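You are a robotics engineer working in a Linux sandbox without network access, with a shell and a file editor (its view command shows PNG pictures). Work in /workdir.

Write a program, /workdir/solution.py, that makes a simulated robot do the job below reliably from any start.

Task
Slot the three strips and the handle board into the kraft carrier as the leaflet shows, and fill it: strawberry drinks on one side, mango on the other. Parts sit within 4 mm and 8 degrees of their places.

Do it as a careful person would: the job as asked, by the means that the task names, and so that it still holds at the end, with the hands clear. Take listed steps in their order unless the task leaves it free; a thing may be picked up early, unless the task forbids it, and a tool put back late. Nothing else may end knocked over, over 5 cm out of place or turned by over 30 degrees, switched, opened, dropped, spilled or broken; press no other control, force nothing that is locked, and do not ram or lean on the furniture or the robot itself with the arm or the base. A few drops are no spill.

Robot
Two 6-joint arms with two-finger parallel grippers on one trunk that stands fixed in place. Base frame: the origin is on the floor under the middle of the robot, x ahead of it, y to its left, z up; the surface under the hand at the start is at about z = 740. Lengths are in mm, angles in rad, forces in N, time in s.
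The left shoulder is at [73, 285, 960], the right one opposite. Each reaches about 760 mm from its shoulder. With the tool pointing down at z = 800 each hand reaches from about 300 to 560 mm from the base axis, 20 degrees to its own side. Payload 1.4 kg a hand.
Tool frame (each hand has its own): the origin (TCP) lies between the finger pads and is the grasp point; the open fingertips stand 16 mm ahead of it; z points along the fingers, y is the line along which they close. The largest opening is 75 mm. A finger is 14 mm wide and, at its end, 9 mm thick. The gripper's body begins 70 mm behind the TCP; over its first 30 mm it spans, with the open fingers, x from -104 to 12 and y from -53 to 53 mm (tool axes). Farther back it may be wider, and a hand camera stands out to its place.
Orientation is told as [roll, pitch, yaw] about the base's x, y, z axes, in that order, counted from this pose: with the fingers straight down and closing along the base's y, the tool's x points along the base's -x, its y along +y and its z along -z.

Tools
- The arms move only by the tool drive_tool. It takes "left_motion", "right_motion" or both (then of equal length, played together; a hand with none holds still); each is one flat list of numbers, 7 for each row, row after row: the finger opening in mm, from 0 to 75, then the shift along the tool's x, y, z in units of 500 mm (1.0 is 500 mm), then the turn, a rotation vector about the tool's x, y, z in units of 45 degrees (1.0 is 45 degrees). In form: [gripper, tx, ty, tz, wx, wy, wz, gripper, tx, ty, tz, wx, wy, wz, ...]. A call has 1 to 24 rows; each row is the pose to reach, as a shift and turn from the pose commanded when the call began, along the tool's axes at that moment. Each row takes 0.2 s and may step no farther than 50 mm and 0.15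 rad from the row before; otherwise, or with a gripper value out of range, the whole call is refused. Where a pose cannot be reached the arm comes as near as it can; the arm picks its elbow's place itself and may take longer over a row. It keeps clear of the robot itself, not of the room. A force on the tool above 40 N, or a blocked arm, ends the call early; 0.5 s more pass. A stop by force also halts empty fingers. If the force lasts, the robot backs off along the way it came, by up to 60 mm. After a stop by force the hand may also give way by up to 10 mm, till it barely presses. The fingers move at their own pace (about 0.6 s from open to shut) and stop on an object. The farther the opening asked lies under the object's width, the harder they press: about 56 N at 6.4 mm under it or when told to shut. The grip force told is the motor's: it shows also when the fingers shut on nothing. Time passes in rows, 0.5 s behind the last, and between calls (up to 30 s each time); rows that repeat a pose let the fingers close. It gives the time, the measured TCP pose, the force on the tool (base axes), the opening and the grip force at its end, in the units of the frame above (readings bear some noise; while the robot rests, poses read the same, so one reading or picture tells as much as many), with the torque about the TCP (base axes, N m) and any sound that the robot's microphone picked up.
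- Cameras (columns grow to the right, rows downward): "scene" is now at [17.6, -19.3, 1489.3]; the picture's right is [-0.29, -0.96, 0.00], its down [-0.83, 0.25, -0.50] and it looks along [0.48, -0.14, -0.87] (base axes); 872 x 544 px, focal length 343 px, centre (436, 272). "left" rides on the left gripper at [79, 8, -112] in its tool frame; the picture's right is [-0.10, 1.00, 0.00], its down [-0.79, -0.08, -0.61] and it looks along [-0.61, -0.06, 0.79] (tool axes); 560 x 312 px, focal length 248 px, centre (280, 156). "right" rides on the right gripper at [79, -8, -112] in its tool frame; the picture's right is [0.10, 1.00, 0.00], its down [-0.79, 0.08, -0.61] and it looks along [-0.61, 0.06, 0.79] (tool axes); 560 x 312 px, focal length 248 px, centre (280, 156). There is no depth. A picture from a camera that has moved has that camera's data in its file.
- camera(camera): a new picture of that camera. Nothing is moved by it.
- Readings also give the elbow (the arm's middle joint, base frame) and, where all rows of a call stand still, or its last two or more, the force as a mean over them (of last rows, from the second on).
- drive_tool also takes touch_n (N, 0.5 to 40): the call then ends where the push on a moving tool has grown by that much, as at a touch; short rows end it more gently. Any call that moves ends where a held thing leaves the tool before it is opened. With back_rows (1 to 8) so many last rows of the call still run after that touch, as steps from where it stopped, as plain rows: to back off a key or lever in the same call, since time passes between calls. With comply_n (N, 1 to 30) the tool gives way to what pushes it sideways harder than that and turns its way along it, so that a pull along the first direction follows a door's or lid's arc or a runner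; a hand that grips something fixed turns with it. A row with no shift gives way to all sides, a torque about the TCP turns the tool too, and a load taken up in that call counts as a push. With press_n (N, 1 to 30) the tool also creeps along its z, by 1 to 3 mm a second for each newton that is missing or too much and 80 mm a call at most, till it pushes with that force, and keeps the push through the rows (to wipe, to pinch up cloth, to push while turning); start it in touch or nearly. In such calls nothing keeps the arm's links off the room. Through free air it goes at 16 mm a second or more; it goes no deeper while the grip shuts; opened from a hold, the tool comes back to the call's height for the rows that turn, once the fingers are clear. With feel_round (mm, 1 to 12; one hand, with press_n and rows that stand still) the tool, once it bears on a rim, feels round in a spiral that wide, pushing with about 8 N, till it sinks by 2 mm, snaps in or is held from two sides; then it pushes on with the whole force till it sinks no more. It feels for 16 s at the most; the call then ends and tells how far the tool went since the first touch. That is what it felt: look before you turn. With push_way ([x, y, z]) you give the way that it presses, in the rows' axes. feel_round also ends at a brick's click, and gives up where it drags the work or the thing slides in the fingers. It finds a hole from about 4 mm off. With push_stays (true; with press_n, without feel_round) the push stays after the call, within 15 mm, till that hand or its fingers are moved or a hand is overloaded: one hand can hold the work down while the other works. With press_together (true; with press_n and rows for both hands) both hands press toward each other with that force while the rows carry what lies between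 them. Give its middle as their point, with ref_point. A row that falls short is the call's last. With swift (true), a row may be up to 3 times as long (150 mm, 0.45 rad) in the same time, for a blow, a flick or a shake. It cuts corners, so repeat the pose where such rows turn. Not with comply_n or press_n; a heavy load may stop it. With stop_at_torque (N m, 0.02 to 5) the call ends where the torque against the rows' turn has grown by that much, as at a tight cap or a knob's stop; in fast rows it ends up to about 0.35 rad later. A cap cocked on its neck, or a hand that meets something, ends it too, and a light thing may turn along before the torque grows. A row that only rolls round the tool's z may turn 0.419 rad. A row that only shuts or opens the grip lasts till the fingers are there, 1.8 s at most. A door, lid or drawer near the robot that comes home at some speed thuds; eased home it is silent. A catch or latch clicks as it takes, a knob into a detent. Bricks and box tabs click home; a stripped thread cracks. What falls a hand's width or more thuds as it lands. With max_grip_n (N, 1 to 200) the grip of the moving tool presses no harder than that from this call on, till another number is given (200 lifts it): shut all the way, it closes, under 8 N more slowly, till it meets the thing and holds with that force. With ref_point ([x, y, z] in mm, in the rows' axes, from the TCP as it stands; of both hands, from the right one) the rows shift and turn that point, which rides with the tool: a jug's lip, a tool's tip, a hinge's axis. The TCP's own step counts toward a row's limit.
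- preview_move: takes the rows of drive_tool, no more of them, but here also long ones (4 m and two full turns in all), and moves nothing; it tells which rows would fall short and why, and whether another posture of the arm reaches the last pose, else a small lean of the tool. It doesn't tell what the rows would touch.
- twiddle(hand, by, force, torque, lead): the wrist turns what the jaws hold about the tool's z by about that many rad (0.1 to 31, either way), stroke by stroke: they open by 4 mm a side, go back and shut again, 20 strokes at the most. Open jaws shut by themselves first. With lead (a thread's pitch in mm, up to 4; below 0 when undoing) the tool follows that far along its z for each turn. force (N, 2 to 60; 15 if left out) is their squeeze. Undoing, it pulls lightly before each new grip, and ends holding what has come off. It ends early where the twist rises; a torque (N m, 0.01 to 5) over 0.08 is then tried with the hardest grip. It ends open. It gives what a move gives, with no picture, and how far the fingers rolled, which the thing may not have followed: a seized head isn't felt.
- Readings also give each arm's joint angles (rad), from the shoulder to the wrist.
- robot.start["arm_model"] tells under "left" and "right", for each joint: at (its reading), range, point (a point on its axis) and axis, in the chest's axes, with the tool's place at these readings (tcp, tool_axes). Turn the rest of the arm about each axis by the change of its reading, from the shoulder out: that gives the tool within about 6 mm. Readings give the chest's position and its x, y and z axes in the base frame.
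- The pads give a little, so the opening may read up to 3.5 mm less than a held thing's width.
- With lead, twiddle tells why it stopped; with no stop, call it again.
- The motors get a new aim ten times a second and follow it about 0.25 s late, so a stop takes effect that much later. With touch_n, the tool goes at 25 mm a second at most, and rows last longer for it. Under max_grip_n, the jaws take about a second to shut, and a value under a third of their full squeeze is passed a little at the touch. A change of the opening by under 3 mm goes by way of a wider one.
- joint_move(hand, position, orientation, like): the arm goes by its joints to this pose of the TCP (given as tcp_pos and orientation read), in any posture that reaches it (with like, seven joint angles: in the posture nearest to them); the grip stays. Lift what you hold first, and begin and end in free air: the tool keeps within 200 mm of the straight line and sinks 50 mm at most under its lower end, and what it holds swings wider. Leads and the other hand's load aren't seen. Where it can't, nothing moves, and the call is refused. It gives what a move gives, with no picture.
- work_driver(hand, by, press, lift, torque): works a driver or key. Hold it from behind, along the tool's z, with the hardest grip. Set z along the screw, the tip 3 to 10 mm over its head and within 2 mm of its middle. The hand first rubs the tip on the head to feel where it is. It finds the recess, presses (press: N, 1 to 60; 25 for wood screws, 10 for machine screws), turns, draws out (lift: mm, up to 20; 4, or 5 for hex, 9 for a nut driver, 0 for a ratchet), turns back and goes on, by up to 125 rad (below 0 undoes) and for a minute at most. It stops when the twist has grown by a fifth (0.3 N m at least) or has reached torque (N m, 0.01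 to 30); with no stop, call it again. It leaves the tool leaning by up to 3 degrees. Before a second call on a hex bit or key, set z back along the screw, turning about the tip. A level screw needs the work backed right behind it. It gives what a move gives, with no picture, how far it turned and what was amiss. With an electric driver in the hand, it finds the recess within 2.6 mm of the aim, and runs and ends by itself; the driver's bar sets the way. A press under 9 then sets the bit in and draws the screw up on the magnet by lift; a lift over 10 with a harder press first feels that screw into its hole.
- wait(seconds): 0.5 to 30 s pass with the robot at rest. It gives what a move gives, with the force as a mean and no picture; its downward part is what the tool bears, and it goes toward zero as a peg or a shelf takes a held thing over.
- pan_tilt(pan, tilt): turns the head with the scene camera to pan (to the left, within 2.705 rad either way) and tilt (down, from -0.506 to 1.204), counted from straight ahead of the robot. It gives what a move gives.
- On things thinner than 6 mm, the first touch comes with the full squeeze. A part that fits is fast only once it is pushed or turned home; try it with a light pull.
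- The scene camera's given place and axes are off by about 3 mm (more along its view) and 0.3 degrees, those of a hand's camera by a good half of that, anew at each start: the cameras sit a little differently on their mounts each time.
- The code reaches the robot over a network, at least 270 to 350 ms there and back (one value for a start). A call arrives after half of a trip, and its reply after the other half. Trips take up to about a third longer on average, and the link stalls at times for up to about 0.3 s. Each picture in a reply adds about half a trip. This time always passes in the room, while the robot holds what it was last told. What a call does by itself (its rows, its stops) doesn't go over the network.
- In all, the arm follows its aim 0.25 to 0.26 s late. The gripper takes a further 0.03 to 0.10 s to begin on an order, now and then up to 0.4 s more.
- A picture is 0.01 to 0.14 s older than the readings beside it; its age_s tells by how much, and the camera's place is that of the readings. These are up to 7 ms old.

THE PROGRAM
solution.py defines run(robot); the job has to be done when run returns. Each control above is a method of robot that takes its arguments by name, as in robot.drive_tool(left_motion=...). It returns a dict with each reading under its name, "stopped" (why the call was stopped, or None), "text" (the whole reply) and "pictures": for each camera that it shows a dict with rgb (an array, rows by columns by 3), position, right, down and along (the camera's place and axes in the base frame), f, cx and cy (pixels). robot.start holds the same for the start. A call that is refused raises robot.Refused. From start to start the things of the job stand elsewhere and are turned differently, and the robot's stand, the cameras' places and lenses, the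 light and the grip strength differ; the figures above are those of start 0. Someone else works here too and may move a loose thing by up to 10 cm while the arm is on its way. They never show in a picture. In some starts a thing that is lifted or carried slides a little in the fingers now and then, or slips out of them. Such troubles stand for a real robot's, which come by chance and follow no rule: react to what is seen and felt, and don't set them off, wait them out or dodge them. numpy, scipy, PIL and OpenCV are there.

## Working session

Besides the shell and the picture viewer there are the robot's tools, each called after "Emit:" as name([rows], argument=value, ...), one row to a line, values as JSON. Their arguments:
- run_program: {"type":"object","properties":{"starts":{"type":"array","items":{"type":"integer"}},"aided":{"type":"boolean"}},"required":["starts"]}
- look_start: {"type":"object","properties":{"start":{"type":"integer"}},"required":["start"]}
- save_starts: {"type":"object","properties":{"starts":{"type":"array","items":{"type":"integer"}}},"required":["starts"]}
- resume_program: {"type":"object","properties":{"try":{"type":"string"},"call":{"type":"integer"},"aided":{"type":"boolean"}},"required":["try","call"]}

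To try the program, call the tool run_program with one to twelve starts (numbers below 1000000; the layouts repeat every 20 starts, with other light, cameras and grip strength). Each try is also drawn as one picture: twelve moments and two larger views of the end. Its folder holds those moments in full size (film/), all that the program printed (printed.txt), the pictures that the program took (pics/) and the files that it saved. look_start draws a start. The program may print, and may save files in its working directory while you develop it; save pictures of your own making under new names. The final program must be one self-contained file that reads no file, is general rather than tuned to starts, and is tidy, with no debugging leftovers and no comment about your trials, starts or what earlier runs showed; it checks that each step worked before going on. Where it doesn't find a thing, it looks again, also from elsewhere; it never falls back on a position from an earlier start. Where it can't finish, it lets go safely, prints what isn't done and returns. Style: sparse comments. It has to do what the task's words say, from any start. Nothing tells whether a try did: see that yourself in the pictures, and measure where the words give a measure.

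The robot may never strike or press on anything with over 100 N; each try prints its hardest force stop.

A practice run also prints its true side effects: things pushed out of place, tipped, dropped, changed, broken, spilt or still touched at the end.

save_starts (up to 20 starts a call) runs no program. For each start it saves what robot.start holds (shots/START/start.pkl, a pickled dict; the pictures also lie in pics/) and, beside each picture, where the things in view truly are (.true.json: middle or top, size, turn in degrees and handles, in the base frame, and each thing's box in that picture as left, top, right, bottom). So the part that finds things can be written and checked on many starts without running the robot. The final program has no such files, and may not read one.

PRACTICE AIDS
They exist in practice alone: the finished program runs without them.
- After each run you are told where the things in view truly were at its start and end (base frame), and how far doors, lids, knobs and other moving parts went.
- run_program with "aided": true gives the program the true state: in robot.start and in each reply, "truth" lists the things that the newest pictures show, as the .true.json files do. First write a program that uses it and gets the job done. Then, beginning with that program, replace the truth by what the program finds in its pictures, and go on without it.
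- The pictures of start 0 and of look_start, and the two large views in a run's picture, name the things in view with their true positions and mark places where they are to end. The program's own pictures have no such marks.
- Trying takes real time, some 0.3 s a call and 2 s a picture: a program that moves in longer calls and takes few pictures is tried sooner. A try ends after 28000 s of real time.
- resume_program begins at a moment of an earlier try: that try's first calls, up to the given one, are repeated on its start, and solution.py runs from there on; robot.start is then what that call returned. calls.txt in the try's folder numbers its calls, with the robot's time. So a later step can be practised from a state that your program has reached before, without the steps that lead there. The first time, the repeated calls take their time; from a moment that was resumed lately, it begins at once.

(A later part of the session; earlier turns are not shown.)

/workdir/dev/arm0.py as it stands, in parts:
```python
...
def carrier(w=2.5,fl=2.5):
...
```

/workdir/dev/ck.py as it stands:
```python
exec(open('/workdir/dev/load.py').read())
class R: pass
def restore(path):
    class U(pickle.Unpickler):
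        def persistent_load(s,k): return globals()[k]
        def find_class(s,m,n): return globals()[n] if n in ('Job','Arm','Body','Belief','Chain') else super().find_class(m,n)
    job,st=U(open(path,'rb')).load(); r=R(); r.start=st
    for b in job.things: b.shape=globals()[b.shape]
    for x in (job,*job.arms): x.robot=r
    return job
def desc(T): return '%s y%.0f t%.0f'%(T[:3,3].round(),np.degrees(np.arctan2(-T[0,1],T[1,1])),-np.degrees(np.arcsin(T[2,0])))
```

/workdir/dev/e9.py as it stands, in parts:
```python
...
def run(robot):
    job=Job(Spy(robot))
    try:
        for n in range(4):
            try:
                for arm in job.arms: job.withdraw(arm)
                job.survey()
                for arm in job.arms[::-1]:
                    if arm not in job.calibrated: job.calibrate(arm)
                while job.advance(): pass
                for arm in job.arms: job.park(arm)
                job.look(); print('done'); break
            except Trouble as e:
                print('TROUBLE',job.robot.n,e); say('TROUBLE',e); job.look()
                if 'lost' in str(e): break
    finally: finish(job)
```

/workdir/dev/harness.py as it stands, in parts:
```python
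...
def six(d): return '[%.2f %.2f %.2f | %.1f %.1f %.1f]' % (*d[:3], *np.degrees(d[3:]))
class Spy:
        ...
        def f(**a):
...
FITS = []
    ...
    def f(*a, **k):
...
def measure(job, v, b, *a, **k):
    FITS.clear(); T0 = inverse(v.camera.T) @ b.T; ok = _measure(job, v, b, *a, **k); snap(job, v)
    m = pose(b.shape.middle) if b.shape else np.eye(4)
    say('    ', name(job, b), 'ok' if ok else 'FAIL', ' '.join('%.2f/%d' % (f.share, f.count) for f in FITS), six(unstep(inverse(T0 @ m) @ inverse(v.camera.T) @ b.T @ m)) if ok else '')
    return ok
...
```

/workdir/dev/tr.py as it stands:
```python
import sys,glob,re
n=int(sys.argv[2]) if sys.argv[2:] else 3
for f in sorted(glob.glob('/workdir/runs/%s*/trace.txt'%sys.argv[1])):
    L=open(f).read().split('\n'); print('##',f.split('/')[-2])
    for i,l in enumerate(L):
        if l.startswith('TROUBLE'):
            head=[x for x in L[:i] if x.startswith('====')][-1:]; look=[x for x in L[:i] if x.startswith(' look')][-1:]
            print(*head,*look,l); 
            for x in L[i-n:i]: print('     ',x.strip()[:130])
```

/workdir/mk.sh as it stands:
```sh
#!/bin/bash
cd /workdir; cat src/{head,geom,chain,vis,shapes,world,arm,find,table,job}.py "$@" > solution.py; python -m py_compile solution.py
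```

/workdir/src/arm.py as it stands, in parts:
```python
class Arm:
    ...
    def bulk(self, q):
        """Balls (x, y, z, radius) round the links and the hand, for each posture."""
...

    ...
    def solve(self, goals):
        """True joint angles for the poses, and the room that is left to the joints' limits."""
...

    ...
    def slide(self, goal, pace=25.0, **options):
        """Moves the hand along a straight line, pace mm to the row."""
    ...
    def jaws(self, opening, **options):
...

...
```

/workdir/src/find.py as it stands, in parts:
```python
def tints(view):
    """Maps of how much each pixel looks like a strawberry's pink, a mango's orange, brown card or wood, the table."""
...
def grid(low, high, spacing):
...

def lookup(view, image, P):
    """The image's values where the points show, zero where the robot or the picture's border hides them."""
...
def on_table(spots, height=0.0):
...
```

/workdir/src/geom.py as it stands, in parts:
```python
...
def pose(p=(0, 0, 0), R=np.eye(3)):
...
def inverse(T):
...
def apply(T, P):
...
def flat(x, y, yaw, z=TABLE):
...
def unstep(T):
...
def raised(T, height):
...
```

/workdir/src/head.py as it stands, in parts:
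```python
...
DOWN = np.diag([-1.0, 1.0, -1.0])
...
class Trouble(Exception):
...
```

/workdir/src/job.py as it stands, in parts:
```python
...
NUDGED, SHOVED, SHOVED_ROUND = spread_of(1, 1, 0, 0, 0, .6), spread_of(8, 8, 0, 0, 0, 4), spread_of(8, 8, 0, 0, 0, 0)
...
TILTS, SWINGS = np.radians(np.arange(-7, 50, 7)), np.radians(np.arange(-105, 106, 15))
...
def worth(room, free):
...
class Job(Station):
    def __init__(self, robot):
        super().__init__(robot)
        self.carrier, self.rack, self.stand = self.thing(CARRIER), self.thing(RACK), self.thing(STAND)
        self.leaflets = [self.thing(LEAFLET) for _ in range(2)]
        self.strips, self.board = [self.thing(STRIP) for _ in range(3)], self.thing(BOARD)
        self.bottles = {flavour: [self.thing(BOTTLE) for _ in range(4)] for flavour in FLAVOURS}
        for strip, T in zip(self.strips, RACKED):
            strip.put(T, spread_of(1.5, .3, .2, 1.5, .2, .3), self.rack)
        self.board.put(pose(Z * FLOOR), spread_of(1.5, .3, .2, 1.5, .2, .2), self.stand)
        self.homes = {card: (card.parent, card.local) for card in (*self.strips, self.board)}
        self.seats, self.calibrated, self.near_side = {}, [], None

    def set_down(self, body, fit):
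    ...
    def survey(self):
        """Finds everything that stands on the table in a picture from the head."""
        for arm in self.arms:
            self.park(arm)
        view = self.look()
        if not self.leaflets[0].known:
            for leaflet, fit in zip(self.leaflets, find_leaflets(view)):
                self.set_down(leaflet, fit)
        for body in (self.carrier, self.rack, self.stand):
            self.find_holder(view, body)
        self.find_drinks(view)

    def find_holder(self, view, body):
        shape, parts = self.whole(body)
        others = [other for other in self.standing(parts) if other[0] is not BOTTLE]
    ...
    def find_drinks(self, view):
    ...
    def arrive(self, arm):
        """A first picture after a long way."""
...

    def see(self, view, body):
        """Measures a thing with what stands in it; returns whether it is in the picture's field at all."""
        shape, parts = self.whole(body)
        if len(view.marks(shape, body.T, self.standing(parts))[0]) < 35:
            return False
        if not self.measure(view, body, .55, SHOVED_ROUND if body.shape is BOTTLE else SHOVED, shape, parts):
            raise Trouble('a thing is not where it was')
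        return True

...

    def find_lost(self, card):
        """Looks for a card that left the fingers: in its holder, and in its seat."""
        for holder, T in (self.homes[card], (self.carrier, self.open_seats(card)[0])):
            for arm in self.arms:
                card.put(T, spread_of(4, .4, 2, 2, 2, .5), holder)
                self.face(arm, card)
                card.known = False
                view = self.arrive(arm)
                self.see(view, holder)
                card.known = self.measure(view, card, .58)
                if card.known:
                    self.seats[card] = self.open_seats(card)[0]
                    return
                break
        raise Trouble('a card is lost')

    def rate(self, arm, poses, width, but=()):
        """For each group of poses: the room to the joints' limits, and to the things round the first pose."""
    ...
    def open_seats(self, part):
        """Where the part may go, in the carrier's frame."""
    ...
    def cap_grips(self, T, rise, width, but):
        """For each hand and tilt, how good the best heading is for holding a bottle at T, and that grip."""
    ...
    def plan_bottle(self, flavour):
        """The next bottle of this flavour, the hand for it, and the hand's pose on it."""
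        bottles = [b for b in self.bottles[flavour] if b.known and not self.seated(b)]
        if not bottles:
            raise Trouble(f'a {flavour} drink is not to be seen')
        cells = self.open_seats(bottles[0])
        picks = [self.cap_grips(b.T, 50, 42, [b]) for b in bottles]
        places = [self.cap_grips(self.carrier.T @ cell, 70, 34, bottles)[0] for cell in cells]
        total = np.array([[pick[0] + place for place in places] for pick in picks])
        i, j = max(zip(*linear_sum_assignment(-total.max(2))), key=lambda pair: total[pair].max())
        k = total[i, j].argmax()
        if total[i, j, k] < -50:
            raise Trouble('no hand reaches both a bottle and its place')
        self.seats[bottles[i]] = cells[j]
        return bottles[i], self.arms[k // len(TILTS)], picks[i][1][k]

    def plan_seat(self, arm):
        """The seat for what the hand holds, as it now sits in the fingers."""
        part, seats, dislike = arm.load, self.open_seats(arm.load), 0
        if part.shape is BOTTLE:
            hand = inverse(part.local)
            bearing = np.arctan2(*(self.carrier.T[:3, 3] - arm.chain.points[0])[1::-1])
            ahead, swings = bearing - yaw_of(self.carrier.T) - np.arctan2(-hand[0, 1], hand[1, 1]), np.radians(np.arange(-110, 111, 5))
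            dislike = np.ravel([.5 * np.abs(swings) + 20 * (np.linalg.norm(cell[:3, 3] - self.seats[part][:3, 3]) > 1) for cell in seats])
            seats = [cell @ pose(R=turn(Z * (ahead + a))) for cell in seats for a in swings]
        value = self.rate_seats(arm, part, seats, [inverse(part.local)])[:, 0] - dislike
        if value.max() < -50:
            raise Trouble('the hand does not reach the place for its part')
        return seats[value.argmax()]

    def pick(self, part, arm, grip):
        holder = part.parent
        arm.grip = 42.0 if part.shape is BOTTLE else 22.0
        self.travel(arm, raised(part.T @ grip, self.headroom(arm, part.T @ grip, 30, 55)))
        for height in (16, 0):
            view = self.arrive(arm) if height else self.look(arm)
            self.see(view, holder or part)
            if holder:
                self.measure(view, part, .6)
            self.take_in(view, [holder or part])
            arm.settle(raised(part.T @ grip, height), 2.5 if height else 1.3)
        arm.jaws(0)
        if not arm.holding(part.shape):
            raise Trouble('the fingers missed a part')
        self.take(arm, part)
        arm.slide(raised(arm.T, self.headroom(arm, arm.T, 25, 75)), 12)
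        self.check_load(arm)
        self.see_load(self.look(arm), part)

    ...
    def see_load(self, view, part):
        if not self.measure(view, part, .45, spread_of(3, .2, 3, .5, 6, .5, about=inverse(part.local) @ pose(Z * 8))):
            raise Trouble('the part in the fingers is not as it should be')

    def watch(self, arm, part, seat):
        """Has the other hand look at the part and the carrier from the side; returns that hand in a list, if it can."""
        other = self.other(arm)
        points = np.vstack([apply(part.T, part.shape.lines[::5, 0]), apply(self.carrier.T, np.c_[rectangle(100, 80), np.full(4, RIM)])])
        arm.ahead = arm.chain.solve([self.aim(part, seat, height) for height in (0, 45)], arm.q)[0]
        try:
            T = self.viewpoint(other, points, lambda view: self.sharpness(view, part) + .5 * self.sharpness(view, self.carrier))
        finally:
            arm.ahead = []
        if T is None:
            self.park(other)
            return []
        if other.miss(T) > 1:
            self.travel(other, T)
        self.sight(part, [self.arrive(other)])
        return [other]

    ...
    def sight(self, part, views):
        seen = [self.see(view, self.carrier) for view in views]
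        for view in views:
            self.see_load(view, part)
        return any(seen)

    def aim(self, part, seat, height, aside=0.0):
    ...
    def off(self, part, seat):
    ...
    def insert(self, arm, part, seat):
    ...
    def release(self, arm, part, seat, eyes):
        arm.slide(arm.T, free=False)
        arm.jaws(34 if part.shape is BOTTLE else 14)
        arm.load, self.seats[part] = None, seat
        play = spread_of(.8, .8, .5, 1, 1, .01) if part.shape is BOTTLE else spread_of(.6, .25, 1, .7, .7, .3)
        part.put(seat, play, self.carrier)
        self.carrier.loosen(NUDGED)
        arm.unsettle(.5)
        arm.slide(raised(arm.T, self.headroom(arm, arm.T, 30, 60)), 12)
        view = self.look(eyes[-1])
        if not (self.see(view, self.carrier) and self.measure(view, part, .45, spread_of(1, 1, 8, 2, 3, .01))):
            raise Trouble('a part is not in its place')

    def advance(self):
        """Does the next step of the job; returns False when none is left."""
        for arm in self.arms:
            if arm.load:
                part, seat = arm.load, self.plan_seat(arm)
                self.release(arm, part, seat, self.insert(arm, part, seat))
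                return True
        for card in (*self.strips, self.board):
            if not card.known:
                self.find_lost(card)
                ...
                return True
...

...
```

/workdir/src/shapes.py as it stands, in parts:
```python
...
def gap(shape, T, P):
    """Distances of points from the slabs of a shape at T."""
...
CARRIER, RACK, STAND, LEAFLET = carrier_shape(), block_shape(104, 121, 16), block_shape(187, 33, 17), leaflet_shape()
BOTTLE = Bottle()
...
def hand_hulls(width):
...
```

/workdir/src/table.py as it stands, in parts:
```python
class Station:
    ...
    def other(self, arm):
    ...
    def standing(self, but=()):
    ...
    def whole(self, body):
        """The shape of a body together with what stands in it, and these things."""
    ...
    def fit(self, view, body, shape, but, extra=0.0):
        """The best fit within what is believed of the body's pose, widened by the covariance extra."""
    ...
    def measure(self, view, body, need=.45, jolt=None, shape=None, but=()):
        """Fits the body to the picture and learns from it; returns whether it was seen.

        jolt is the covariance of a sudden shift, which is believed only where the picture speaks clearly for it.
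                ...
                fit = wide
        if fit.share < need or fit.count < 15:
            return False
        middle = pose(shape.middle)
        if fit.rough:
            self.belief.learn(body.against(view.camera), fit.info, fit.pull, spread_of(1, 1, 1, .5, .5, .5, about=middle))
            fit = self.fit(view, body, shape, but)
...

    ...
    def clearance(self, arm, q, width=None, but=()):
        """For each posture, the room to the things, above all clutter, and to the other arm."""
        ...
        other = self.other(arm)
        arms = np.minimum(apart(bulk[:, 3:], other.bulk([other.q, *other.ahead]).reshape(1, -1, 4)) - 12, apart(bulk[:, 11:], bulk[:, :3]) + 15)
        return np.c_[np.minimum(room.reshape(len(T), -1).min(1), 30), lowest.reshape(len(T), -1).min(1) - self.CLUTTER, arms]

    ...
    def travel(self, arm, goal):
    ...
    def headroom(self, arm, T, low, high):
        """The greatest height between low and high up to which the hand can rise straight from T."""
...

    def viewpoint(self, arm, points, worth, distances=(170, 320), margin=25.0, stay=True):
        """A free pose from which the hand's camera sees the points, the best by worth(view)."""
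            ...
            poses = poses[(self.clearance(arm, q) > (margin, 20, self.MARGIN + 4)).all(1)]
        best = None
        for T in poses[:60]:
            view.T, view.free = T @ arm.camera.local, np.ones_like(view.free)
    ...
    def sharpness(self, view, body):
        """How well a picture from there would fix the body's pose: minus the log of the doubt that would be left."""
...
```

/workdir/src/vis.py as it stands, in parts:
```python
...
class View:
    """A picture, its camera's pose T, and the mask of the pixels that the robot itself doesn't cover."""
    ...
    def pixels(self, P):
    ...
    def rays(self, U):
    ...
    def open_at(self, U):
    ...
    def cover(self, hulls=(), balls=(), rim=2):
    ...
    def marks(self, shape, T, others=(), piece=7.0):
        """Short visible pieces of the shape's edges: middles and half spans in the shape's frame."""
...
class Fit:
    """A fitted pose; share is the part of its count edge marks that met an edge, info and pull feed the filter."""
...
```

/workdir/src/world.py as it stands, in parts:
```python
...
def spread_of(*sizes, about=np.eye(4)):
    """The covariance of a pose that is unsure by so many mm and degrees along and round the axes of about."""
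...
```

```bash
cd /workdir; python - <<'E'
s=open('src/table.py').read()
a=s.index("    def viewpoint("); b=s.index("        best = None\n")
s=s[:a]+'''    def lookouts(self, arm, points, distances, margin, stay):
        """Random free poses of the hand from which the points lie in its camera's field."""
        n, middle = 1500, points.mean(0)
        draw = lambda low, high: self.random.uniform(low, high, n)
        bearing = np.arctan2(*(middle - arm.chain.points[0])[1::-1])
        poses = np.tile(np.eye(4), (n, 1, 1))
        poses[:, :3, :3] = Rotation.from_euler('ZYX', np.c_[bearing + draw(-1.6, 1.6), draw(-.9, .1), draw(-.35, .35)]).as_matrix() @ DOWN
        view = View(self.robot.start['pictures'][arm.hand], arm.camera)
        view.cover([apply(arm.T, hull) for hull in hand_hulls(arm.width)], rim=6)
        view.T = arm.camera.local
        aims = view.T[:3, 3] + view.rays(np.c_[draw(90, 470), draw(50, 180)]) * draw(*distances)[:, None]
        poses[:, :3, 3] = middle - (poses[:, :3, :3] @ aims[..., None])[..., 0]
        if stay:
            poses[0] = arm.T
        U = view.pixels((points - poses[:, None, :3, 3]) @ poses[:, :3, :3])
        poses = poses[(view.open_at(U).mean(1) > .7) & ((U > 8) & (U < view.size - 8)).all((1, 2))
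                      & (poses[:, 2, 3] > self.CLUTTER + 25)]
        if len(poses):
            q, room = arm.solve(poses)
            poses, q = poses[room > .12], q[room > .12]
        return list(poses[(self.clearance(arm, q) > (margin, 20, self.MARGIN + 4)).all(1)]) if len(poses) else []

    def viewpoint(self, arm, points, worth, distances, margin=25.0, stay=True):
        """A free pose from which the hand's camera sees the points, the best by worth(view)."""
        poses, view = [], View(self.robot.start['pictures'][arm.hand], arm.camera)
        for _ in range(5):
            if len(poses) < 30:
                poses += self.lookouts(arm, points, distances, margin, stay)
'''+s[b:]
s=s.replace("other.bulk([other.q, *other.ahead]).reshape(1, -1, 4)) - 12","other.bulk([other.q, *other.ahead]).reshape(1, -1, 4)) - 6")
s=s.replace('''        """Fits the body to the picture and learns from it; returns whether it was seen.
''','''        """Fits the body to the picture and learns from it; returns whether it was there (None if out of sight).
''')
s=s.replace('''        if fit.share < need or fit.count < 15:
            return False
''','''        if fit.count < 12:
            return None
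        if fit.share < need:
            return False
''')
open('src/table.py','w').write(s)

s=open('src/job.py').read()
s=s.replace(".5 * self.sharpness(view, self.carrier))",".5 * self.sharpness(view, self.carrier), (200, 380))")
s=s.replace("spread_of(1.5, .3, .2, 1.5, .2, .3), self.rack","spread_of(1.5, .3, .2, 2, .2, .3), self.rack").replace("spread_of(1.5, .3, .2, 1.5, .2, .2), self.stand","spread_of(1.5, .3, .2, 2, .2, .2), self.stand")
a=s.index("    def see("); b=s.index("    def find_lost(")
s=s[:a]+'''    def see_whole(self, view, body, need, jolt=None):
        """Measures the cards that stand in a thing, as each may lean, and then all of it together."""
        for part in self.whole(body)[1][1:]:
            if part.shape is not BOTTLE:
                self.measure(view, part, .62)
        shape, parts = self.whole(body)
        return self.measure(view, body, need, jolt, shape, parts)

    def see(self, view, body):
        """Makes sure of a thing's place; returns whether it is in the picture's field at all."""
        shape, parts = self.whole(body)
        if len(view.marks(shape, body.T, self.standing(parts))[0]) < 35:
            return False
        if not self.see_whole(view, body, .52, SHOVED_ROUND if body.shape is BOTTLE else SHOVED):
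            raise Trouble('a thing is not where it was')
        return True

    def take_in(self, view, but=()):
        """Measures whatever else the picture shows well."""
        for thing in self.things:
            if thing.known and thing.parent is None and thing.shape is not LEAFLET and thing not in but:
                U = view.pixels(apply(thing.T, thing.shape.middle))
                if view.open_at(U) and np.linalg.norm(thing.T[:3, 3] - view.T[:3, 3]) < 400:
                    self.see_whole(view, thing, .65)

'''+s[b:]
s=s.replace('''            if holder:
                self.measure(view, part, .6)
''','')
s=s.replace('''            else:
                return False
        return True
''','''            else:
                return self.off(part, seat)[2] < 7
        return True
''')
s=s.replace("if not (self.see(view, self.carrier) and self.measure(view, part, .45, spread_of(1, 1, 8, 2, 3, .01))):\n            raise","self.see(view, self.carrier)\n        if self.measure(view, part, .45, spread_of(1, 1, 8, 2, 3, .01)) is False:\n            raise")
s=s.replace("        if not self.measure(view, part, .45, spread_of(3, .2, 3, .5, 6, .5, about=inverse(part.local) @ pose(Z * 8))):","        if self.measure(view, part, .45, spread_of(3, .2, 3, .5, 6, .5, about=inverse(part.local) @ pose(Z * 8))) is False:")
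s=s.replace('''        self.find_drinks(view)

''','''        self.find_drinks(view)
        return view

''',1)
# relay
s=s.replace('''        if total[i, j, k] < -50:
            raise Trouble('no hand reaches both a bottle and its place')
''','''        if total[i, j, k] < -50:
            i, k = np.unravel_index(np.argmax([pick[0] for pick in picks]), (len(picks), 2 * len(TILTS)))
            if picks[i][0][k] < -50:
                raise Trouble('no hand reaches a bottle')
''')
s=s.replace('''        if value.max() < -50:
            raise Trouble('the hand does not reach the place for its part')
        return seats[value.argmax()]
''','''        return seats[value.argmax()] if value.max() > -50 else None

    def clear_spots(self, radius):
        """Spots on the table with nothing but its bare top round them, those nearest to the middle first."""
        view = self.survey()
        spots, disc = grid((250, -400), (520, 300), 15.0), grid((-1, -1), (1, 1), .25)
        disc = np.c_[radius * disc[np.linalg.norm(disc, axis=1) <= 1], np.zeros((np.linalg.norm(disc, axis=1) <= 1).sum())]
        spots = spots[lookup(view, tints(view)['table'], on_table(spots)[:, None] + disc).min(1) > .3]
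        for shape, T in self.standing([arm.load for arm in self.arms]):
            spots = spots[gap(shape, T, on_table(spots, 15)) > radius + 6]
        return spots[np.argsort(np.linalg.norm(spots - (340, 0), axis=1))]

    def set_aside(self, arm):
        """Stands the bottle in the hand on a bare spot, if it can be one from which a hand can take it to its cell."""
        bottle, options = arm.load, []
        spots, grip = self.clear_spots(28), inverse(bottle.local)
        place = np.max([self.cap_grips(self.carrier.T @ cell, 70, 34, [bottle])[0] for cell in self.open_seats(bottle)], 0)
        for spot in spots[::max(len(spots) // 60, 1)]:
            bearing = np.arctan2(*(spot - arm.chain.points[0, :2])[::-1]) - np.arctan2(-grip[0, 1], grip[1, 1])
            poses = np.array([flat(*spot, bearing + a) for a in SWINGS])
            value = worth(*self.rate(arm, np.stack([poses @ grip, raised(poses @ grip, 55)], 1), 42, [bottle])) - .5 * np.abs(SWINGS)
            if value.max() > -50:
                onward = (self.cap_grips(poses[0], 50, 42, [bottle])[0] + place).max()
                options.append((value.max() + onward, poses[value.argmax()]))
                if onward > 12 and len(options) > 5:
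                    break
        if not options:
            raise Trouble('there is no spot to stand a bottle on')
        self.put_down(arm, max(options, key=lambda option: option[0])[1])

    def put_down(self, arm, T):
        part = arm.load
        self.travel(arm, raised(T @ inverse(part.local), 50))
        view = self.arrive(arm)
        self.take_in(view)
        self.see_load(view, part)
        for height in (8, -2):
            arm.slide(raised(T @ inverse(part.local), height), 8, free=height > 0)
        arm.slide(arm.T, free=False)
        arm.jaws(42)
        arm.load = None
        self.set_down(part, Fit(part.T))
        arm.slide(raised(arm.T, self.headroom(arm, arm.T, 30, 55)), 12)
''')
s=s.replace('''                self.release(arm, part, seat, self.insert(arm, part, seat))
''','''                if seat is not None:
                    self.release(arm, part, seat, self.insert(arm, part, seat))
                elif part.shape is BOTTLE:
                    self.set_aside(arm)
                else:
                    raise Trouble('the hand does not reach the place for its card')
''')
open('src/job.py','w').write(s)
s=open('dev/harness.py').read()
s=s.replace("'ok' if ok else 'FAIL', ' '.join('%.2f/%d' % (f.share, f.count) for f in FITS), six(unstep(inverse(T0 @ m)","'ok' if ok else 'none' if ok is None else 'FAIL', ' '.join('%.2f/%d' % (f.share, f.count) for f in FITS), six(unstep(inverse(T0 @ m)")
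open('dev/harness.py','w').write(s)
E
cat > tmp/w.py <<'E'
exec(open('dev/ck.py').read())
j=restore(sys.argv[1]); arm=[a for a in j.arms if a.load][0]; part=arm.load; seat=j.plan_seat(arm); other=j.other(arm)
j.travel=lambda a,T:print('travel',desc(T),j.sharpness.__name__); j.sight=lambda *a:0; j.arrive=lambda a:0; j.park=lambda a:print('none')
for h in (64,110):
    arm.read=arm.read+arm.solve(j.aim(part,seat,h))[0][0]-arm.q
    for k in range(2): t=time.time(); j.watch(arm,part,seat); print(time.time()-t)
E
python tmp/w.py runs/014_start6/state118.pkl; sed -i 's/for n in range(4)/for n in range(6)/' dev/e9.py; ./mk.sh dev/harness.py dev/e9.py
```

```text
travel [ 300. -158.  891.] y18 t33 sharpness
2.0965871810913086
travel [466. -97. 898.] y65 t19 sharpness
1.2824077606201172
travel [497. -83. 946.] y83 t23 sharpness
1.1878514289855957
travel [180. -67. 932.] y35 t37 sharpness
0.4797680377960205
```

Emit:
run_program(starts=[0,4,6,7,8,9], aided=true)

```text
start 0: the program ran to its end; ended at 631 s after 334 calls; force stops 0; side effects: none; picture: runs/015_start0/film.png
truly, at the start (base frame, mm): kraft drinks carrier middle [392.0, -45.0, 765.0], turned -90.0 degrees; cross strip middle [370.0, 135.0, 771.0], turned -90.0 degrees; cross strip middle [415.0, 135.0, 771.0], turned -90.0 degrees; cross strip middle [460.0, 135.0, 771.0], turned -90.0 degrees; handle board middle [537.0, 80.0, 798.0], turned -90.0 degrees; strawberry drink middle [362.0, -185.0, 782.0], turned -90.0 degrees; strawberry drink middle [417.0, -306.0, 782.0], turned -98.0 degrees; strawberry drink middle [498.0, -317.0, 782.0], turned -32.0 degrees; strawberry drink middle [524.0, -184.0, 782.0], turned 15.0 degrees; mango drink middle [380.0, -246.0, 782.0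], turned 85.0 degrees; mango drink middle [511.0, -61.0, 782.0], turned -149.0 degrees; mango drink middle [483.0, -249.0, 782.0], turned -146.0 degrees; mango drink middle [433.0, -182.0, 782.0], turned -93.0 degrees; double-sided tape roll middle [395.0, -425.0, 752.0], turned -90.0 degrees; narrow hub middle [515.0, -450.0, 793.0], turned -90.0 degrees; tape dispenser middle [424.0, -590.0, 785.0], turned -90.0 degrees
truly, at the end (base frame, mm): kraft drinks carrier middle [395.0, -47.0, 765.0], turned -90.0 degrees; cross strip middle [395.0, -3.0, 771.0], turned 0.0 degrees; cross strip middle [395.0, -47.0, 771.0], turned 0.0 degrees; cross strip middle [396.0, -90.0, 771.0], turned 0.0 degrees; handle board middle [395.0, -47.0, 798.0], turned -90.0 degrees; strawberry drink middle [373.0, -68.0, 786.0], turned -108.0 degrees; strawberry drink middle [375.0, -111.0, 786.0], turned -55.0 degrees; strawberry drink middle [374.0, -26.0, 786.0], turned -18.0 degrees; strawberry drink middle [373.0, 18.0, 786.0], turned -37.0 degrees; mango drink middle [417.0, -112.0, 786.0], turned 57.0 degrees; mango drink middle [417.0, 18.0, 786.0], turned -140.0 degrees; mango drink middle [418.0, -68.0, 786.0], turned -152.0 degrees; mango drink middle [418.0, -26.0, 786.0], turned -108.0 degrees; double-sided tape roll middle [395.0, -425.0, 752.0], turned -90.0 degrees; tape dispenser middle [424.0, -590.0, 785.0], turned -90.0 degrees; narrow hub middle [515.0, -450.0, 793.0], turned -90.0 degrees
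truly, parts that move: light switch rocker turns from -7 (shut) to 7 (open) degrees: 7 at the start, 7 to 7 on the way, 7 at the end
done

start 4: the program ran to its end; ended at 835 s after 461 calls; force stops 0; side effects: none; picture: runs/015_start4/film.png
truly, at the start (base frame, mm): kraft drinks carrier middle [369.0, -96.0, 765.0], turned -136.0 degrees; cross strip middle [320.0, 85.0, 771.0], turned -90.0 degrees; cross strip middle [365.0, 85.0, 771.0], turned -90.0 degrees; cross strip middle [410.0, 85.0, 771.0], turned -90.0 degrees; handle board middle [487.0, 30.0, 798.0], turned -90.0 degrees; strawberry drink middle [467.0, -395.0, 782.0], turned -66.0 degrees; strawberry drink middle [414.0, -232.0, 782.0], turned -66.0 degrees; strawberry drink middle [389.0, -301.0, 782.0], turned -155.0 degrees; strawberry drink middle [477.0, -247.0, 782.0], turned 176.0 degrees; mango drink middle [300.0, -315.0, 782.0], turned 97.0 degrees; mango drink middle [301.0, -228.0, 782.0], turned -84.0 degrees; mango drink middle [360.0, -375.0, 782.0], turned 16.0 degrees; mango drink middle [476.0, -312.0, 782.0], turned 0.0 degrees; double-sided tape roll middle [345.0, -475.0, 752.0], turned -90.0 degrees; narrow hub middle [465.0, -500.0, 793.0], turned -90.0 degrees; leaflet middle [625.0, -46.0, 873.0], turned -89.0 degrees
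truly, at the end (base frame, mm): kraft drinks carrier middle [354.0, -96.0, 765.0], turned -136.0 degrees; cross strip middle [385.0, -66.0, 771.0], turned -46.0 degrees; cross strip middle [354.0, -97.0, 771.0], turned -46.0 degrees; cross strip middle [322.0, -127.0, 771.0], turned -46.0 degrees; handle board middle [353.0, -96.0, 798.0], turned -136.0 degrees; strawberry drink middle [292.0, -126.0, 786.0], turned -55.0 degrees; strawberry drink middle [323.0, -96.0, 786.0], turned 57.0 degrees; strawberry drink middle [353.0, -65.0, 786.0], turned -22.0 degrees; strawberry drink middle [386.0, -35.0, 786.0], turned -112.0 degrees; mango drink middle [352.0, -130.0, 786.0], turned 54.0 degrees; mango drink middle [322.0, -159.0, 786.0], turned -7.0 degrees; mango drink middle [383.0, -99.0, 786.0], turned -18.0 degrees; mango drink middle [417.0, -67.0, 786.0], turned 4.0 degrees; double-sided tape roll middle [345.0, -475.0, 752.0], turned -90.0 degrees; narrow hub middle [465.0, -500.0, 793.0], turned -90.0 degrees; tape dispenser middle [374.0, -640.0, 785.0], turned -90.0 degrees
truly, parts that move: light switch rocker turns from -7 (shut) to 7 (open) degrees: 7 at the start, 7 to 7 on the way, 7 at the end; door lever turns from 0 (shut) to 40 (open) degrees: -0 at the start, -0 to -0 on the way, -0 at the end
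call 31 stopped: None
call 32 stopped: None
call 42 stopped: None
call 43 stopped: None
call 44 stopped: None
TROUBLE 64 a part is not in its place
call 85 stopped: None
TROUBLE 85 the right arm was stopped on its way
call 136 stopped: None
call 139 stopped: None
call 140 stopped: None
call 146 stopped: None
call 147 stopped: None
call 151 stopped: None
call 154 stopped: None
call 157 stopped: None
call 158 stopped: None
call 162 stopped: None
call 165 stopped: None
call 166 stopped: None
call 170 stopped: None
call 173 stopped: None
call 176 stopped: None
call 179 stopped: None
call 182 stopped: None
call 183 stopped: None
call 184 stopped: None
TROUBLE 186 a part would not go in
call 189 stopped: None
done

start 6: the program ran to its end; ended at 688 s after 318 calls; force stops 0; side effects: drinks strawberry1 is still touched; picture: runs/015_start6/film.png
truly, at the start (base frame, mm): kraft drinks carrier middle [305.0, 50.0, 765.0], turned -90.0 degrees; cross strip middle [270.0, 235.0, 771.0], turned -90.0 degrees; cross strip middle [315.0, 235.0, 771.0], turned -90.0 degrees; cross strip middle [360.0, 235.0, 771.0], turned -90.0 degrees; handle board middle [437.0, 180.0, 798.0], turned -90.0 degrees; strawberry drink middle [406.0, -134.0, 782.0], turned -87.0 degrees; strawberry drink middle [249.0, -84.0, 782.0], turned -17.0 degrees; strawberry drink middle [263.0, -147.0, 782.0], turned 98.0 degrees; strawberry drink middle [396.0, -72.0, 782.0], turned -12.0 degrees; mango drink middle [410.0, 17.0, 782.0], turned -114.0 degrees; mango drink middle [220.0, -3.0, 782.0], turned 98.0 degrees; mango drink middle [333.0, -156.0, 782.0], turned -108.0 degrees; mango drink middle [494.0, -212.0, 782.0], turned -173.0 degrees; double-sided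 tape roll middle [295.0, -325.0, 752.0], turned -90.0 degrees; narrow hub middle [415.0, -350.0, 793.0], turned -90.0 degrees; leaflet middle [575.0, 50.0, 873.0], turned -90.0 degrees
truly, at the end (base frame, mm): kraft drinks carrier middle [307.0, 51.0, 765.0], turned -90.0 degrees; cross strip middle [308.0, 94.0, 771.0], turned 0.0 degrees; cross strip middle [308.0, 51.0, 771.0], turned 0.0 degrees; cross strip middle [308.0, 8.0, 771.0], turned 0.0 degrees; handle board middle [308.0, 51.0, 798.0], turned -90.0 degrees; strawberry drink middle [283.0, 29.0, 842.0], turned 59.0 degrees; strawberry drink middle [285.0, 117.0, 786.0], turned 1.0 degrees; strawberry drink middle [285.0, 74.0, 786.0], turned 164.0 degrees; strawberry drink middle [286.0, -13.0, 786.0], turned -6.0 degrees; mango drink middle [410.0, 17.0, 782.0], turned -114.0 degrees; mango drink middle [220.0, -3.0, 782.0], turned 98.0 degrees; mango drink middle [333.0, -156.0, 782.0], turned -108.0 degrees; mango drink middle [494.0, -212.0, 782.0], turned -173.0 degrees; leaflet middle [575.0, 50.0, 873.0], turned -90.0 degrees; double-sided tape roll middle [295.0, -325.0, 752.0], turned -90.0 degrees; narrow hub middle [415.0, -350.0, 793.0], turned -90.0 degrees
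TROUBLE 239 a part would not go in
TROUBLE 283 a thing is not where it was
TROUBLE 290 a thing is not where it was
TROUBLE 297 a thing is not where it was
TROUBLE 304 a thing is not where it was
TROUBLE 317 a thing is not where it was

start 7: the program ran to its end; ended at 352 s after 145 calls; force stops 0; side effects: drinks strip3 is still touched; picture: runs/015_start7/film.png
truly, at the start (base frame, mm): kraft drinks carrier middle [320.0, -19.0, 765.0], turned -91.0 degrees; cross strip middle [270.0, 135.0, 771.0], turned -90.0 degrees; cross strip middle [315.0, 135.0, 771.0], turned -90.0 degrees; cross strip middle [360.0, 135.0, 771.0], turned -90.0 degrees; handle board middle [437.0, 80.0, 798.0], turned -90.0 degrees; strawberry drink middle [223.0, -109.0, 782.0], turned -74.0 degrees; strawberry drink middle [316.0, -300.0, 782.0], turned -25.0 degrees; strawberry drink middle [245.0, -193.0, 782.0], turned 112.0 degrees; strawberry drink middle [384.0, -352.0, 782.0], turned -175.0 degrees; mango drink middle [417.0, -78.0, 782.0], turned -116.0 degrees; mango drink middle [469.0, -308.0, 782.0], turned -31.0 degrees; mango drink middle [325.0, -214.0, 782.0], turned -76.0 degrees; mango drink middle [387.0, -215.0, 782.0], turned -177.0 degrees; double-sided tape roll middle [295.0, -425.0, 752.0], turned -90.0 degrees; narrow hub middle [415.0, -450.0, 793.0], turned -90.0 degrees; leaflet middle [565.0, -37.0, 873.0], turned -93.0 degrees
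truly, at the end (base frame, mm): kraft drinks carrier middle [319.0, -19.0, 765.0], turned -90.0 degrees; cross strip middle [319.0, 25.0, 771.0], turned 0.0 degrees; cross strip middle [319.0, -20.0, 771.0], turned 0.0 degrees; cross strip middle [316.0, -63.0, 874.0], turned -1.0 degrees; handle board middle [437.0, 80.0, 798.0], turned -90.0 degrees; strawberry drink middle [223.0, -109.0, 782.0], turned -74.0 degrees; strawberry drink middle [316.0, -300.0, 782.0], turned -25.0 degrees; strawberry drink middle [245.0, -193.0, 782.0], turned 112.0 degrees; strawberry drink middle [384.0, -352.0, 782.0], turned -175.0 degrees; mango drink middle [417.0, -78.0, 782.0], turned -116.0 degrees; mango drink middle [469.0, -308.0, 782.0], turned -31.0 degrees; mango drink middle [325.0, -214.0, 782.0], turned -76.0 degrees; mango drink middle [387.0, -215.0, 782.0], turned -177.0 degrees; leaflet middle [565.0, -37.0, 873.0], turned -93.0 degrees; double-sided tape roll middle [295.0, -425.0, 752.0], turned -90.0 degrees; narrow hub middle [415.0, -450.0, 793.0], turned -90.0 degrees
TROUBLE 88 a thing is not where it was
TROUBLE 103 a thing is not where it was
TROUBLE 112 a thing is not where it was
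TROUBLE 126 a thing is not where it was
TROUBLE 136 a thing is not where it was
TROUBLE 144 a thing is not where it was

start 8: the program ran to its end; ended at 807 s after 406 calls; force stops 0; side effects: drinks mango2 is still touched; picture: runs/015_start8/film.png
truly, at the start (base frame, mm): kraft drinks carrier middle [442.0, 13.0, 765.0], turned -104.0 degrees; cross strip middle [370.0, 185.0, 771.0], turned -90.0 degrees; cross strip middle [415.0, 185.0, 771.0], turned -90.0 degrees; cross strip middle [460.0, 185.0, 771.0], turned -90.0 degrees; handle board middle [537.0, 130.0, 798.0], turned -90.0 degrees; strawberry drink middle [356.0, -133.0, 782.0], turned -98.0 degrees; strawberry drink middle [511.0, -127.0, 782.0], turned -108.0 degrees; strawberry drink middle [395.0, -269.0, 782.0], turned -12.0 degrees; strawberry drink middle [434.0, -139.0, 782.0], turned 119.0 degrees; mango drink middle [544.0, -60.0, 782.0], turned 92.0 degrees; mango drink middle [358.0, -193.0, 782.0], turned 28.0 degrees; mango drink middle [422.0, -204.0, 782.0], turned 168.0 degrees; mango drink middle [468.0, -280.0, 782.0], turned 174.0 degrees; tape dispenser middle [424.0, -540.0, 785.0], turned -90.0 degrees; double-sided tape roll middle [395.0, -375.0, 752.0], turned -90.0 degrees; narrow hub middle [515.0, -400.0, 793.0], turned -90.0 degrees
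truly, at the end (base frame, mm): kraft drinks carrier middle [438.0, 13.0, 765.0], turned -105.0 degrees; cross strip middle [449.0, 55.0, 771.0], turned -14.0 degrees; cross strip middle [438.0, 13.0, 771.0], turned -14.0 degrees; cross strip middle [427.0, -29.0, 771.0], turned -14.0 degrees; handle board middle [437.0, 13.0, 798.0], turned -104.0 degrees; strawberry drink middle [434.0, 81.0, 786.0], turned -90.0 degrees; strawberry drink middle [423.0, 40.0, 786.0], turned -146.0 degrees; strawberry drink middle [400.0, -44.0, 786.0], turned 13.0 degrees; strawberry drink middle [412.0, -2.0, 786.0], turned 134.0 degrees; mango drink middle [477.0, 71.0, 786.0], turned 91.0 degrees; mango drink middle [482.0, 23.0, 846.0], turned 87.0 degrees; mango drink middle [453.0, -13.0, 786.0], turned 138.0 degrees; mango drink middle [444.0, -54.0, 786.0], turned 135.0 degrees; leaflet middle [681.0, -25.0, 873.0], turned -90.0 degrees; double-sided tape roll middle [395.0, -375.0, 752.0], turned -90.0 degrees; tape dispenser middle [424.0, -540.0, 785.0], turned -90.0 degrees
TROUBLE 258 a thing is not where it was
TROUBLE 372 a thing is not where it was
TROUBLE 381 a thing is not where it was
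TROUBLE 389 a thing is not where it was
TROUBLE 397 a thing is not where it was
TROUBLE 405 a thing is not where it was

start 9: the program ran to its end; ended at 700 s after 341 calls; force stops 0; side effects: none; picture: runs/015_start9/film.png
truly, at the start (base frame, mm): kraft drinks carrier middle [374.0, 8.0, 765.0], turned -90.0 degrees; cross strip middle [320.0, 185.0, 771.0], turned -90.0 degrees; cross strip middle [365.0, 185.0, 771.0], turned -90.0 degrees; cross strip middle [410.0, 185.0, 771.0], turned -90.0 degrees; handle board middle [487.0, 130.0, 798.0], turned -90.0 degrees; strawberry drink middle [283.0, -96.0, 782.0], turned 142.0 degrees; strawberry drink middle [444.0, -205.0, 782.0], turned -109.0 degrees; strawberry drink middle [306.0, -225.0, 782.0], turned -21.0 degrees; strawberry drink middle [458.0, -310.0, 782.0], turned -77.0 degrees; mango drink middle [290.0, 23.0, 782.0], turned -102.0 degrees; mango drink middle [414.0, -139.0, 782.0], turned -56.0 degrees; mango drink middle [377.0, -252.0, 782.0], turned -8.0 degrees; mango drink middle [597.0, -237.0, 782.0], turned 59.0 degrees; double-sided tape roll middle [345.0, -375.0, 752.0], turned -90.0 degrees; narrow hub middle [465.0, -400.0, 793.0], turned -90.0 degrees; leaflet middle [618.0, 46.0, 873.0], turned -93.0 degrees
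truly, at the end (base frame, mm): kraft drinks carrier middle [375.0, 10.0, 765.0], turned -90.0 degrees; cross strip middle [375.0, 53.0, 771.0], turned 0.0 degrees; cross strip middle [375.0, 10.0, 771.0], turned 0.0 degrees; cross strip middle [374.0, -33.0, 771.0], turned 0.0 degrees; handle board middle [374.0, 10.0, 798.0], turned -90.0 degrees; strawberry drink middle [353.0, 77.0, 786.0], turned 165.0 degrees; strawberry drink middle [353.0, -11.0, 786.0], turned -127.0 degrees; strawberry drink middle [354.0, 31.0, 786.0], turned 41.0 degrees; strawberry drink middle [353.0, -55.0, 786.0], turned -30.0 degrees; mango drink middle [398.0, -56.0, 786.0], turned -94.0 degrees; mango drink middle [398.0, 32.0, 786.0], turned -80.0 degrees; mango drink middle [479.0, -197.0, 759.0], turned 91.0 degrees; mango drink middle [398.0, 76.0, 786.0], turned 98.0 degrees; double-sided tape roll middle [345.0, -375.0, 752.0], turned -90.0 degrees; tape dispenser middle [374.0, -540.0, 785.0], turned -90.0 degrees; narrow hub middle [465.0, -400.0, 793.0], turned -90.0 degrees
truly, parts that move: light switch rocker turns from -7 (shut) to 7 (open) degrees: 7 at the start, 7 to 7 on the way, 7 at the end
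call 325 stopped: stopped in row 11 (right hand): the held thing left the tool; the commanded pose is now the measured one
TROUBLE 325 a part slipped out of the fingers
TROUBLE 332 a mango drink is not to be seen
TROUBLE 334 a mango drink is not to be seen
TROUBLE 336 a mango drink is not to be seen
TROUBLE 338 a mango drink is not to be seen
TROUBLE 340 a mango drink is not to be seen
```

```bash
cd /workdir; python dev/tr.py 015 2 | head -90; grep -m3 -B3 '!!' runs/015_start4/trace.txt | cut -c1-260
```

```text
## 015_start0
## 015_start4
==== INSERT strip0 right [-43.   0.   4.]  look 22 left call 64 TROUBLE a part is not in its place
      carrier ok 0.61/179 0.62/180 [6.00 -0.40 -0.00 | 0.0 -0.0 0.1]
      strip0 FAIL 0.42/43 0.46/43
==== INSERT strip1 left [0. 0. 4.]  look 28 left call 82 TROUBLE the right arm was stopped on its way
      slide left [ 373.5 -107.6  850. ] err [ 2.7  1.6 -0.2] 0.5° F [-1.9, 1.7, 0.1] w 1.3
      !! 85 None ['right hand out of reach, approached as far as the arm can: row 1 (row 1: the arm would meet the other arm; short by 4
==== INSERT strip2 left [43.  0.  4.]  look 70 right call 186 TROUBLE a part would not go in
      strip2 ok 0.63/56 0.65/55 [-0.07 0.01 0.05 | 0.0 0.2 0.0]
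      strip2 ok 0.80/57 [0.02 -0.02 -0.18 | -0.0 -0.2 -0.0]
## 015_start6
==== INSERT s1 left [-21.5 -22.    4. ]  look 63 left call 239 TROUBLE a part would not go in
      carrier ok 0.73/297 0.73/296 [-0.09 0.00 -0.05 | 0.0 0.0 0.1]
      s1 ok 0.88/77 [0.05 -0.07 -0.07 | -0.1 -0.0 -0.0]
==== INSERT s2 right [ 21.5 -22.    4. ]  look 75 right call 283 TROUBLE a thing is not where it was
      board FAIL 0.32/116
      carrier FAIL 0.50/435 0.53/436
==== INSERT s2 right [ 21.5 -22.    4. ]  look 78 right call 290 TROUBLE a thing is not where it was
      board FAIL 0.37/119
      carrier FAIL 0.50/444 0.53/446
==== INSERT s2 right [ 21.5 -22.    4. ]  look 81 right call 297 TROUBLE a thing is not where it was
      board FAIL 0.42/107
      carrier FAIL 0.51/442 0.54/439
==== INSERT s2 right [ 21.5 -22.    4. ]  look 84 right call 304 TROUBLE a thing is not where it was
      board FAIL 0.38/117
      carrier FAIL 0.50/441 0.54/446
==== INSERT s2 right [ 21.5 -22.    4. ]  look 88 right call 317 TROUBLE a thing is not where it was
      board FAIL 0.39/141
      carrier FAIL 0.50/461 0.53/455
## 015_start7
==== INSERT strip2 left [43.  0.  4.]  look 26 left call 88 TROUBLE a thing is not where it was
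      strip1 FAIL 0.46/42
      carrier FAIL 0.51/222 0.52/222
==== INSERT strip2 left [43.  0.  4.]  look 32 right call 103 TROUBLE a thing is not where it was
      strip1 FAIL 0.46/60
      carrier FAIL 0.50/326 0.50/323
==== INSERT strip2 left [43.  0.  4.]  look 35 left call 112 TROUBLE a thing is not where it was
      strip1 FAIL 0.48/41
      carrier FAIL 0.52/222 0.52/225
==== INSERT strip2 left [43.  0.  4.]  look 41 right call 126 TROUBLE a thing is not where it was
      strip1 FAIL 0.52/62
      carrier FAIL 0.48/330 0.48/326
==== INSERT strip2 left [43.  0.  4.]  look 44 left call 136 TROUBLE a thing is not where it was
      strip1 FAIL 0.49/42
      carrier FAIL 0.52/219 0.52/221
==== INSERT strip2 left [43.  0.  4.]  look 47 left call 144 TROUBLE a thing is not where it was
      strip1 FAIL 0.51/45
      carrier FAIL 0.51/225 0.52/227
## 015_start8
==== INSERT m2 right [65.2 22.   4. ]  look 69 right call 258 TROUBLE a thing is not where it was
      board FAIL 0.56/151
      carrier FAIL 0.46/267 0.58/239
==== INSERT m1 left [-21.5  22.    4. ]  look 101 right call 372 TROUBLE a thing is not where it was
      board FAIL 0.53/116
      carrier FAIL 0.52/322 0.54/323
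==== INSERT m1 left [-21.5  22.    4. ]  look 104 left call 381 TROUBLE a thing is not where it was
      board FAIL 0.58/110
      carrier FAIL 0.46/267 0.47/266
==== INSERT m1 left [-21.5  22.    4. ]  look 107 left call 389 TROUBLE a thing is not where it was
      board FAIL 0.61/103
      carrier FAIL 0.48/261 0.49/262
==== INSERT m1 left [-21.5  22.    4. ]  look 110 left call 397 TROUBLE a thing is not where it was
      board FAIL 0.54/121
      carrier FAIL 0.48/284 0.49/284
==== INSERT m1 left [-21.5  22.    4. ]  look 113 left call 405 TROUBLE a thing is not where it was
      board FAIL 0.53/122
      carrier FAIL 0.48/283 0.49/286
## 015_start9
==== INSERT m1 right [21.5 22.   4. ]  look 89 right call 324 TROUBLE a part slipped out of the fingers
      ==== INSERT m1 right [21.5 22.   4. ]
      !! 325 stopped in row 11 (right hand): the held thing left the tool; the commanded pose is now the measured one []
==== INSERT m1 right [21.5 22.   4. ]  look 91 scene call 332 TROUBLE a mango drink is not to be seen
      stand ok 0.88/48 [0.98 -0.38 -0.11 | -0.0 -0.0 0.1]
      CHECKPOINT 332 time None cpu 139
==== INSERT m1 right [21.5 22.   4. ]  look 93 scene call 334 TROUBLE a mango drink is not to be seen
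      stand ok 0.88/48 [0.29 0.00 -0.09 | -0.0 -0.0 -0.0]
      CHECKPOINT 334 time None cpu 143
==== INSERT m1 right [21.5 22.   4. ]  look 95 scene call 336 TROUBLE a mango drink is not to be seen
      stand ok 0.88/48 [0.03 0.04 -0.07 | -0.0 -0.0 0.0]
      CHECKPOINT 336 time None cpu 146
==== INSERT m1 right [21.5 22.   4. ]  look 97 scene call 338 TROUBLE a mango drink is not to be seen
      stand ok 0.88/48 [0.03 0.05 -0.07 | -0.0 -0.0 -0.0]
      CHECKPOINT 338 time None cpu 149
==== INSERT m1 right [21.5 22.   4. ]  look 99 scene call 340 TROUBLE a mango drink is not to be seen
      stand ok 0.88/48 [0.03 0.05 -0.07 | -0.0 -0.0 -0.0]
      CHECKPOINT 340 time None cpu 153
     strip0 ok 0.80/49 0.79/50 [-0.01 0.03 -0.05 | -0.1 0.2 -0.0]
     strip0 ok 0.59/53 0.61/53 [-0.10 -0.02 -0.00 | 0.0 -0.0 -0.0]
   off [0.12 -0.37 49.93 | 0.0 -0.0 0.0]
   !! 31 None ['right hand out of reach, approached as far as the arm can: row 3 (row 3: the arm would meet the other arm; short by 5.0 mm and 0.0 rad)']
  slide right [401.2 -55.1 831.2] err [0.7 0.2 4.7] 0.2° F [-0.4, 0.0, -0.2] w 1.1
   off [0.40 0.76 44.74 | 0.1 0.0 0.1]
   !! 32 None ['right hand out of reach, approached as far as the arm can: row 1 (row 1: the arm would meet the other arm; short by 13.0 mm and 0.017 rad)']
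--
     strip0 ok 0.80/48 [-0.01 0.01 -0.01 | -0.0 0.0 -0.0]
     strip0 ok 0.60/53 0.63/52 [0.08 -0.01 0.00 | 0.0 -0.0 -0.0]
   off [-0.31 -0.72 45.38 | -0.3 0.4 -0.1]
   !! 42 None ['right hand out of reach, approached as far as the arm can: row 2 (row 2: the arm would meet the other arm; short by 6.0 mm and 0.017 rad)']
```

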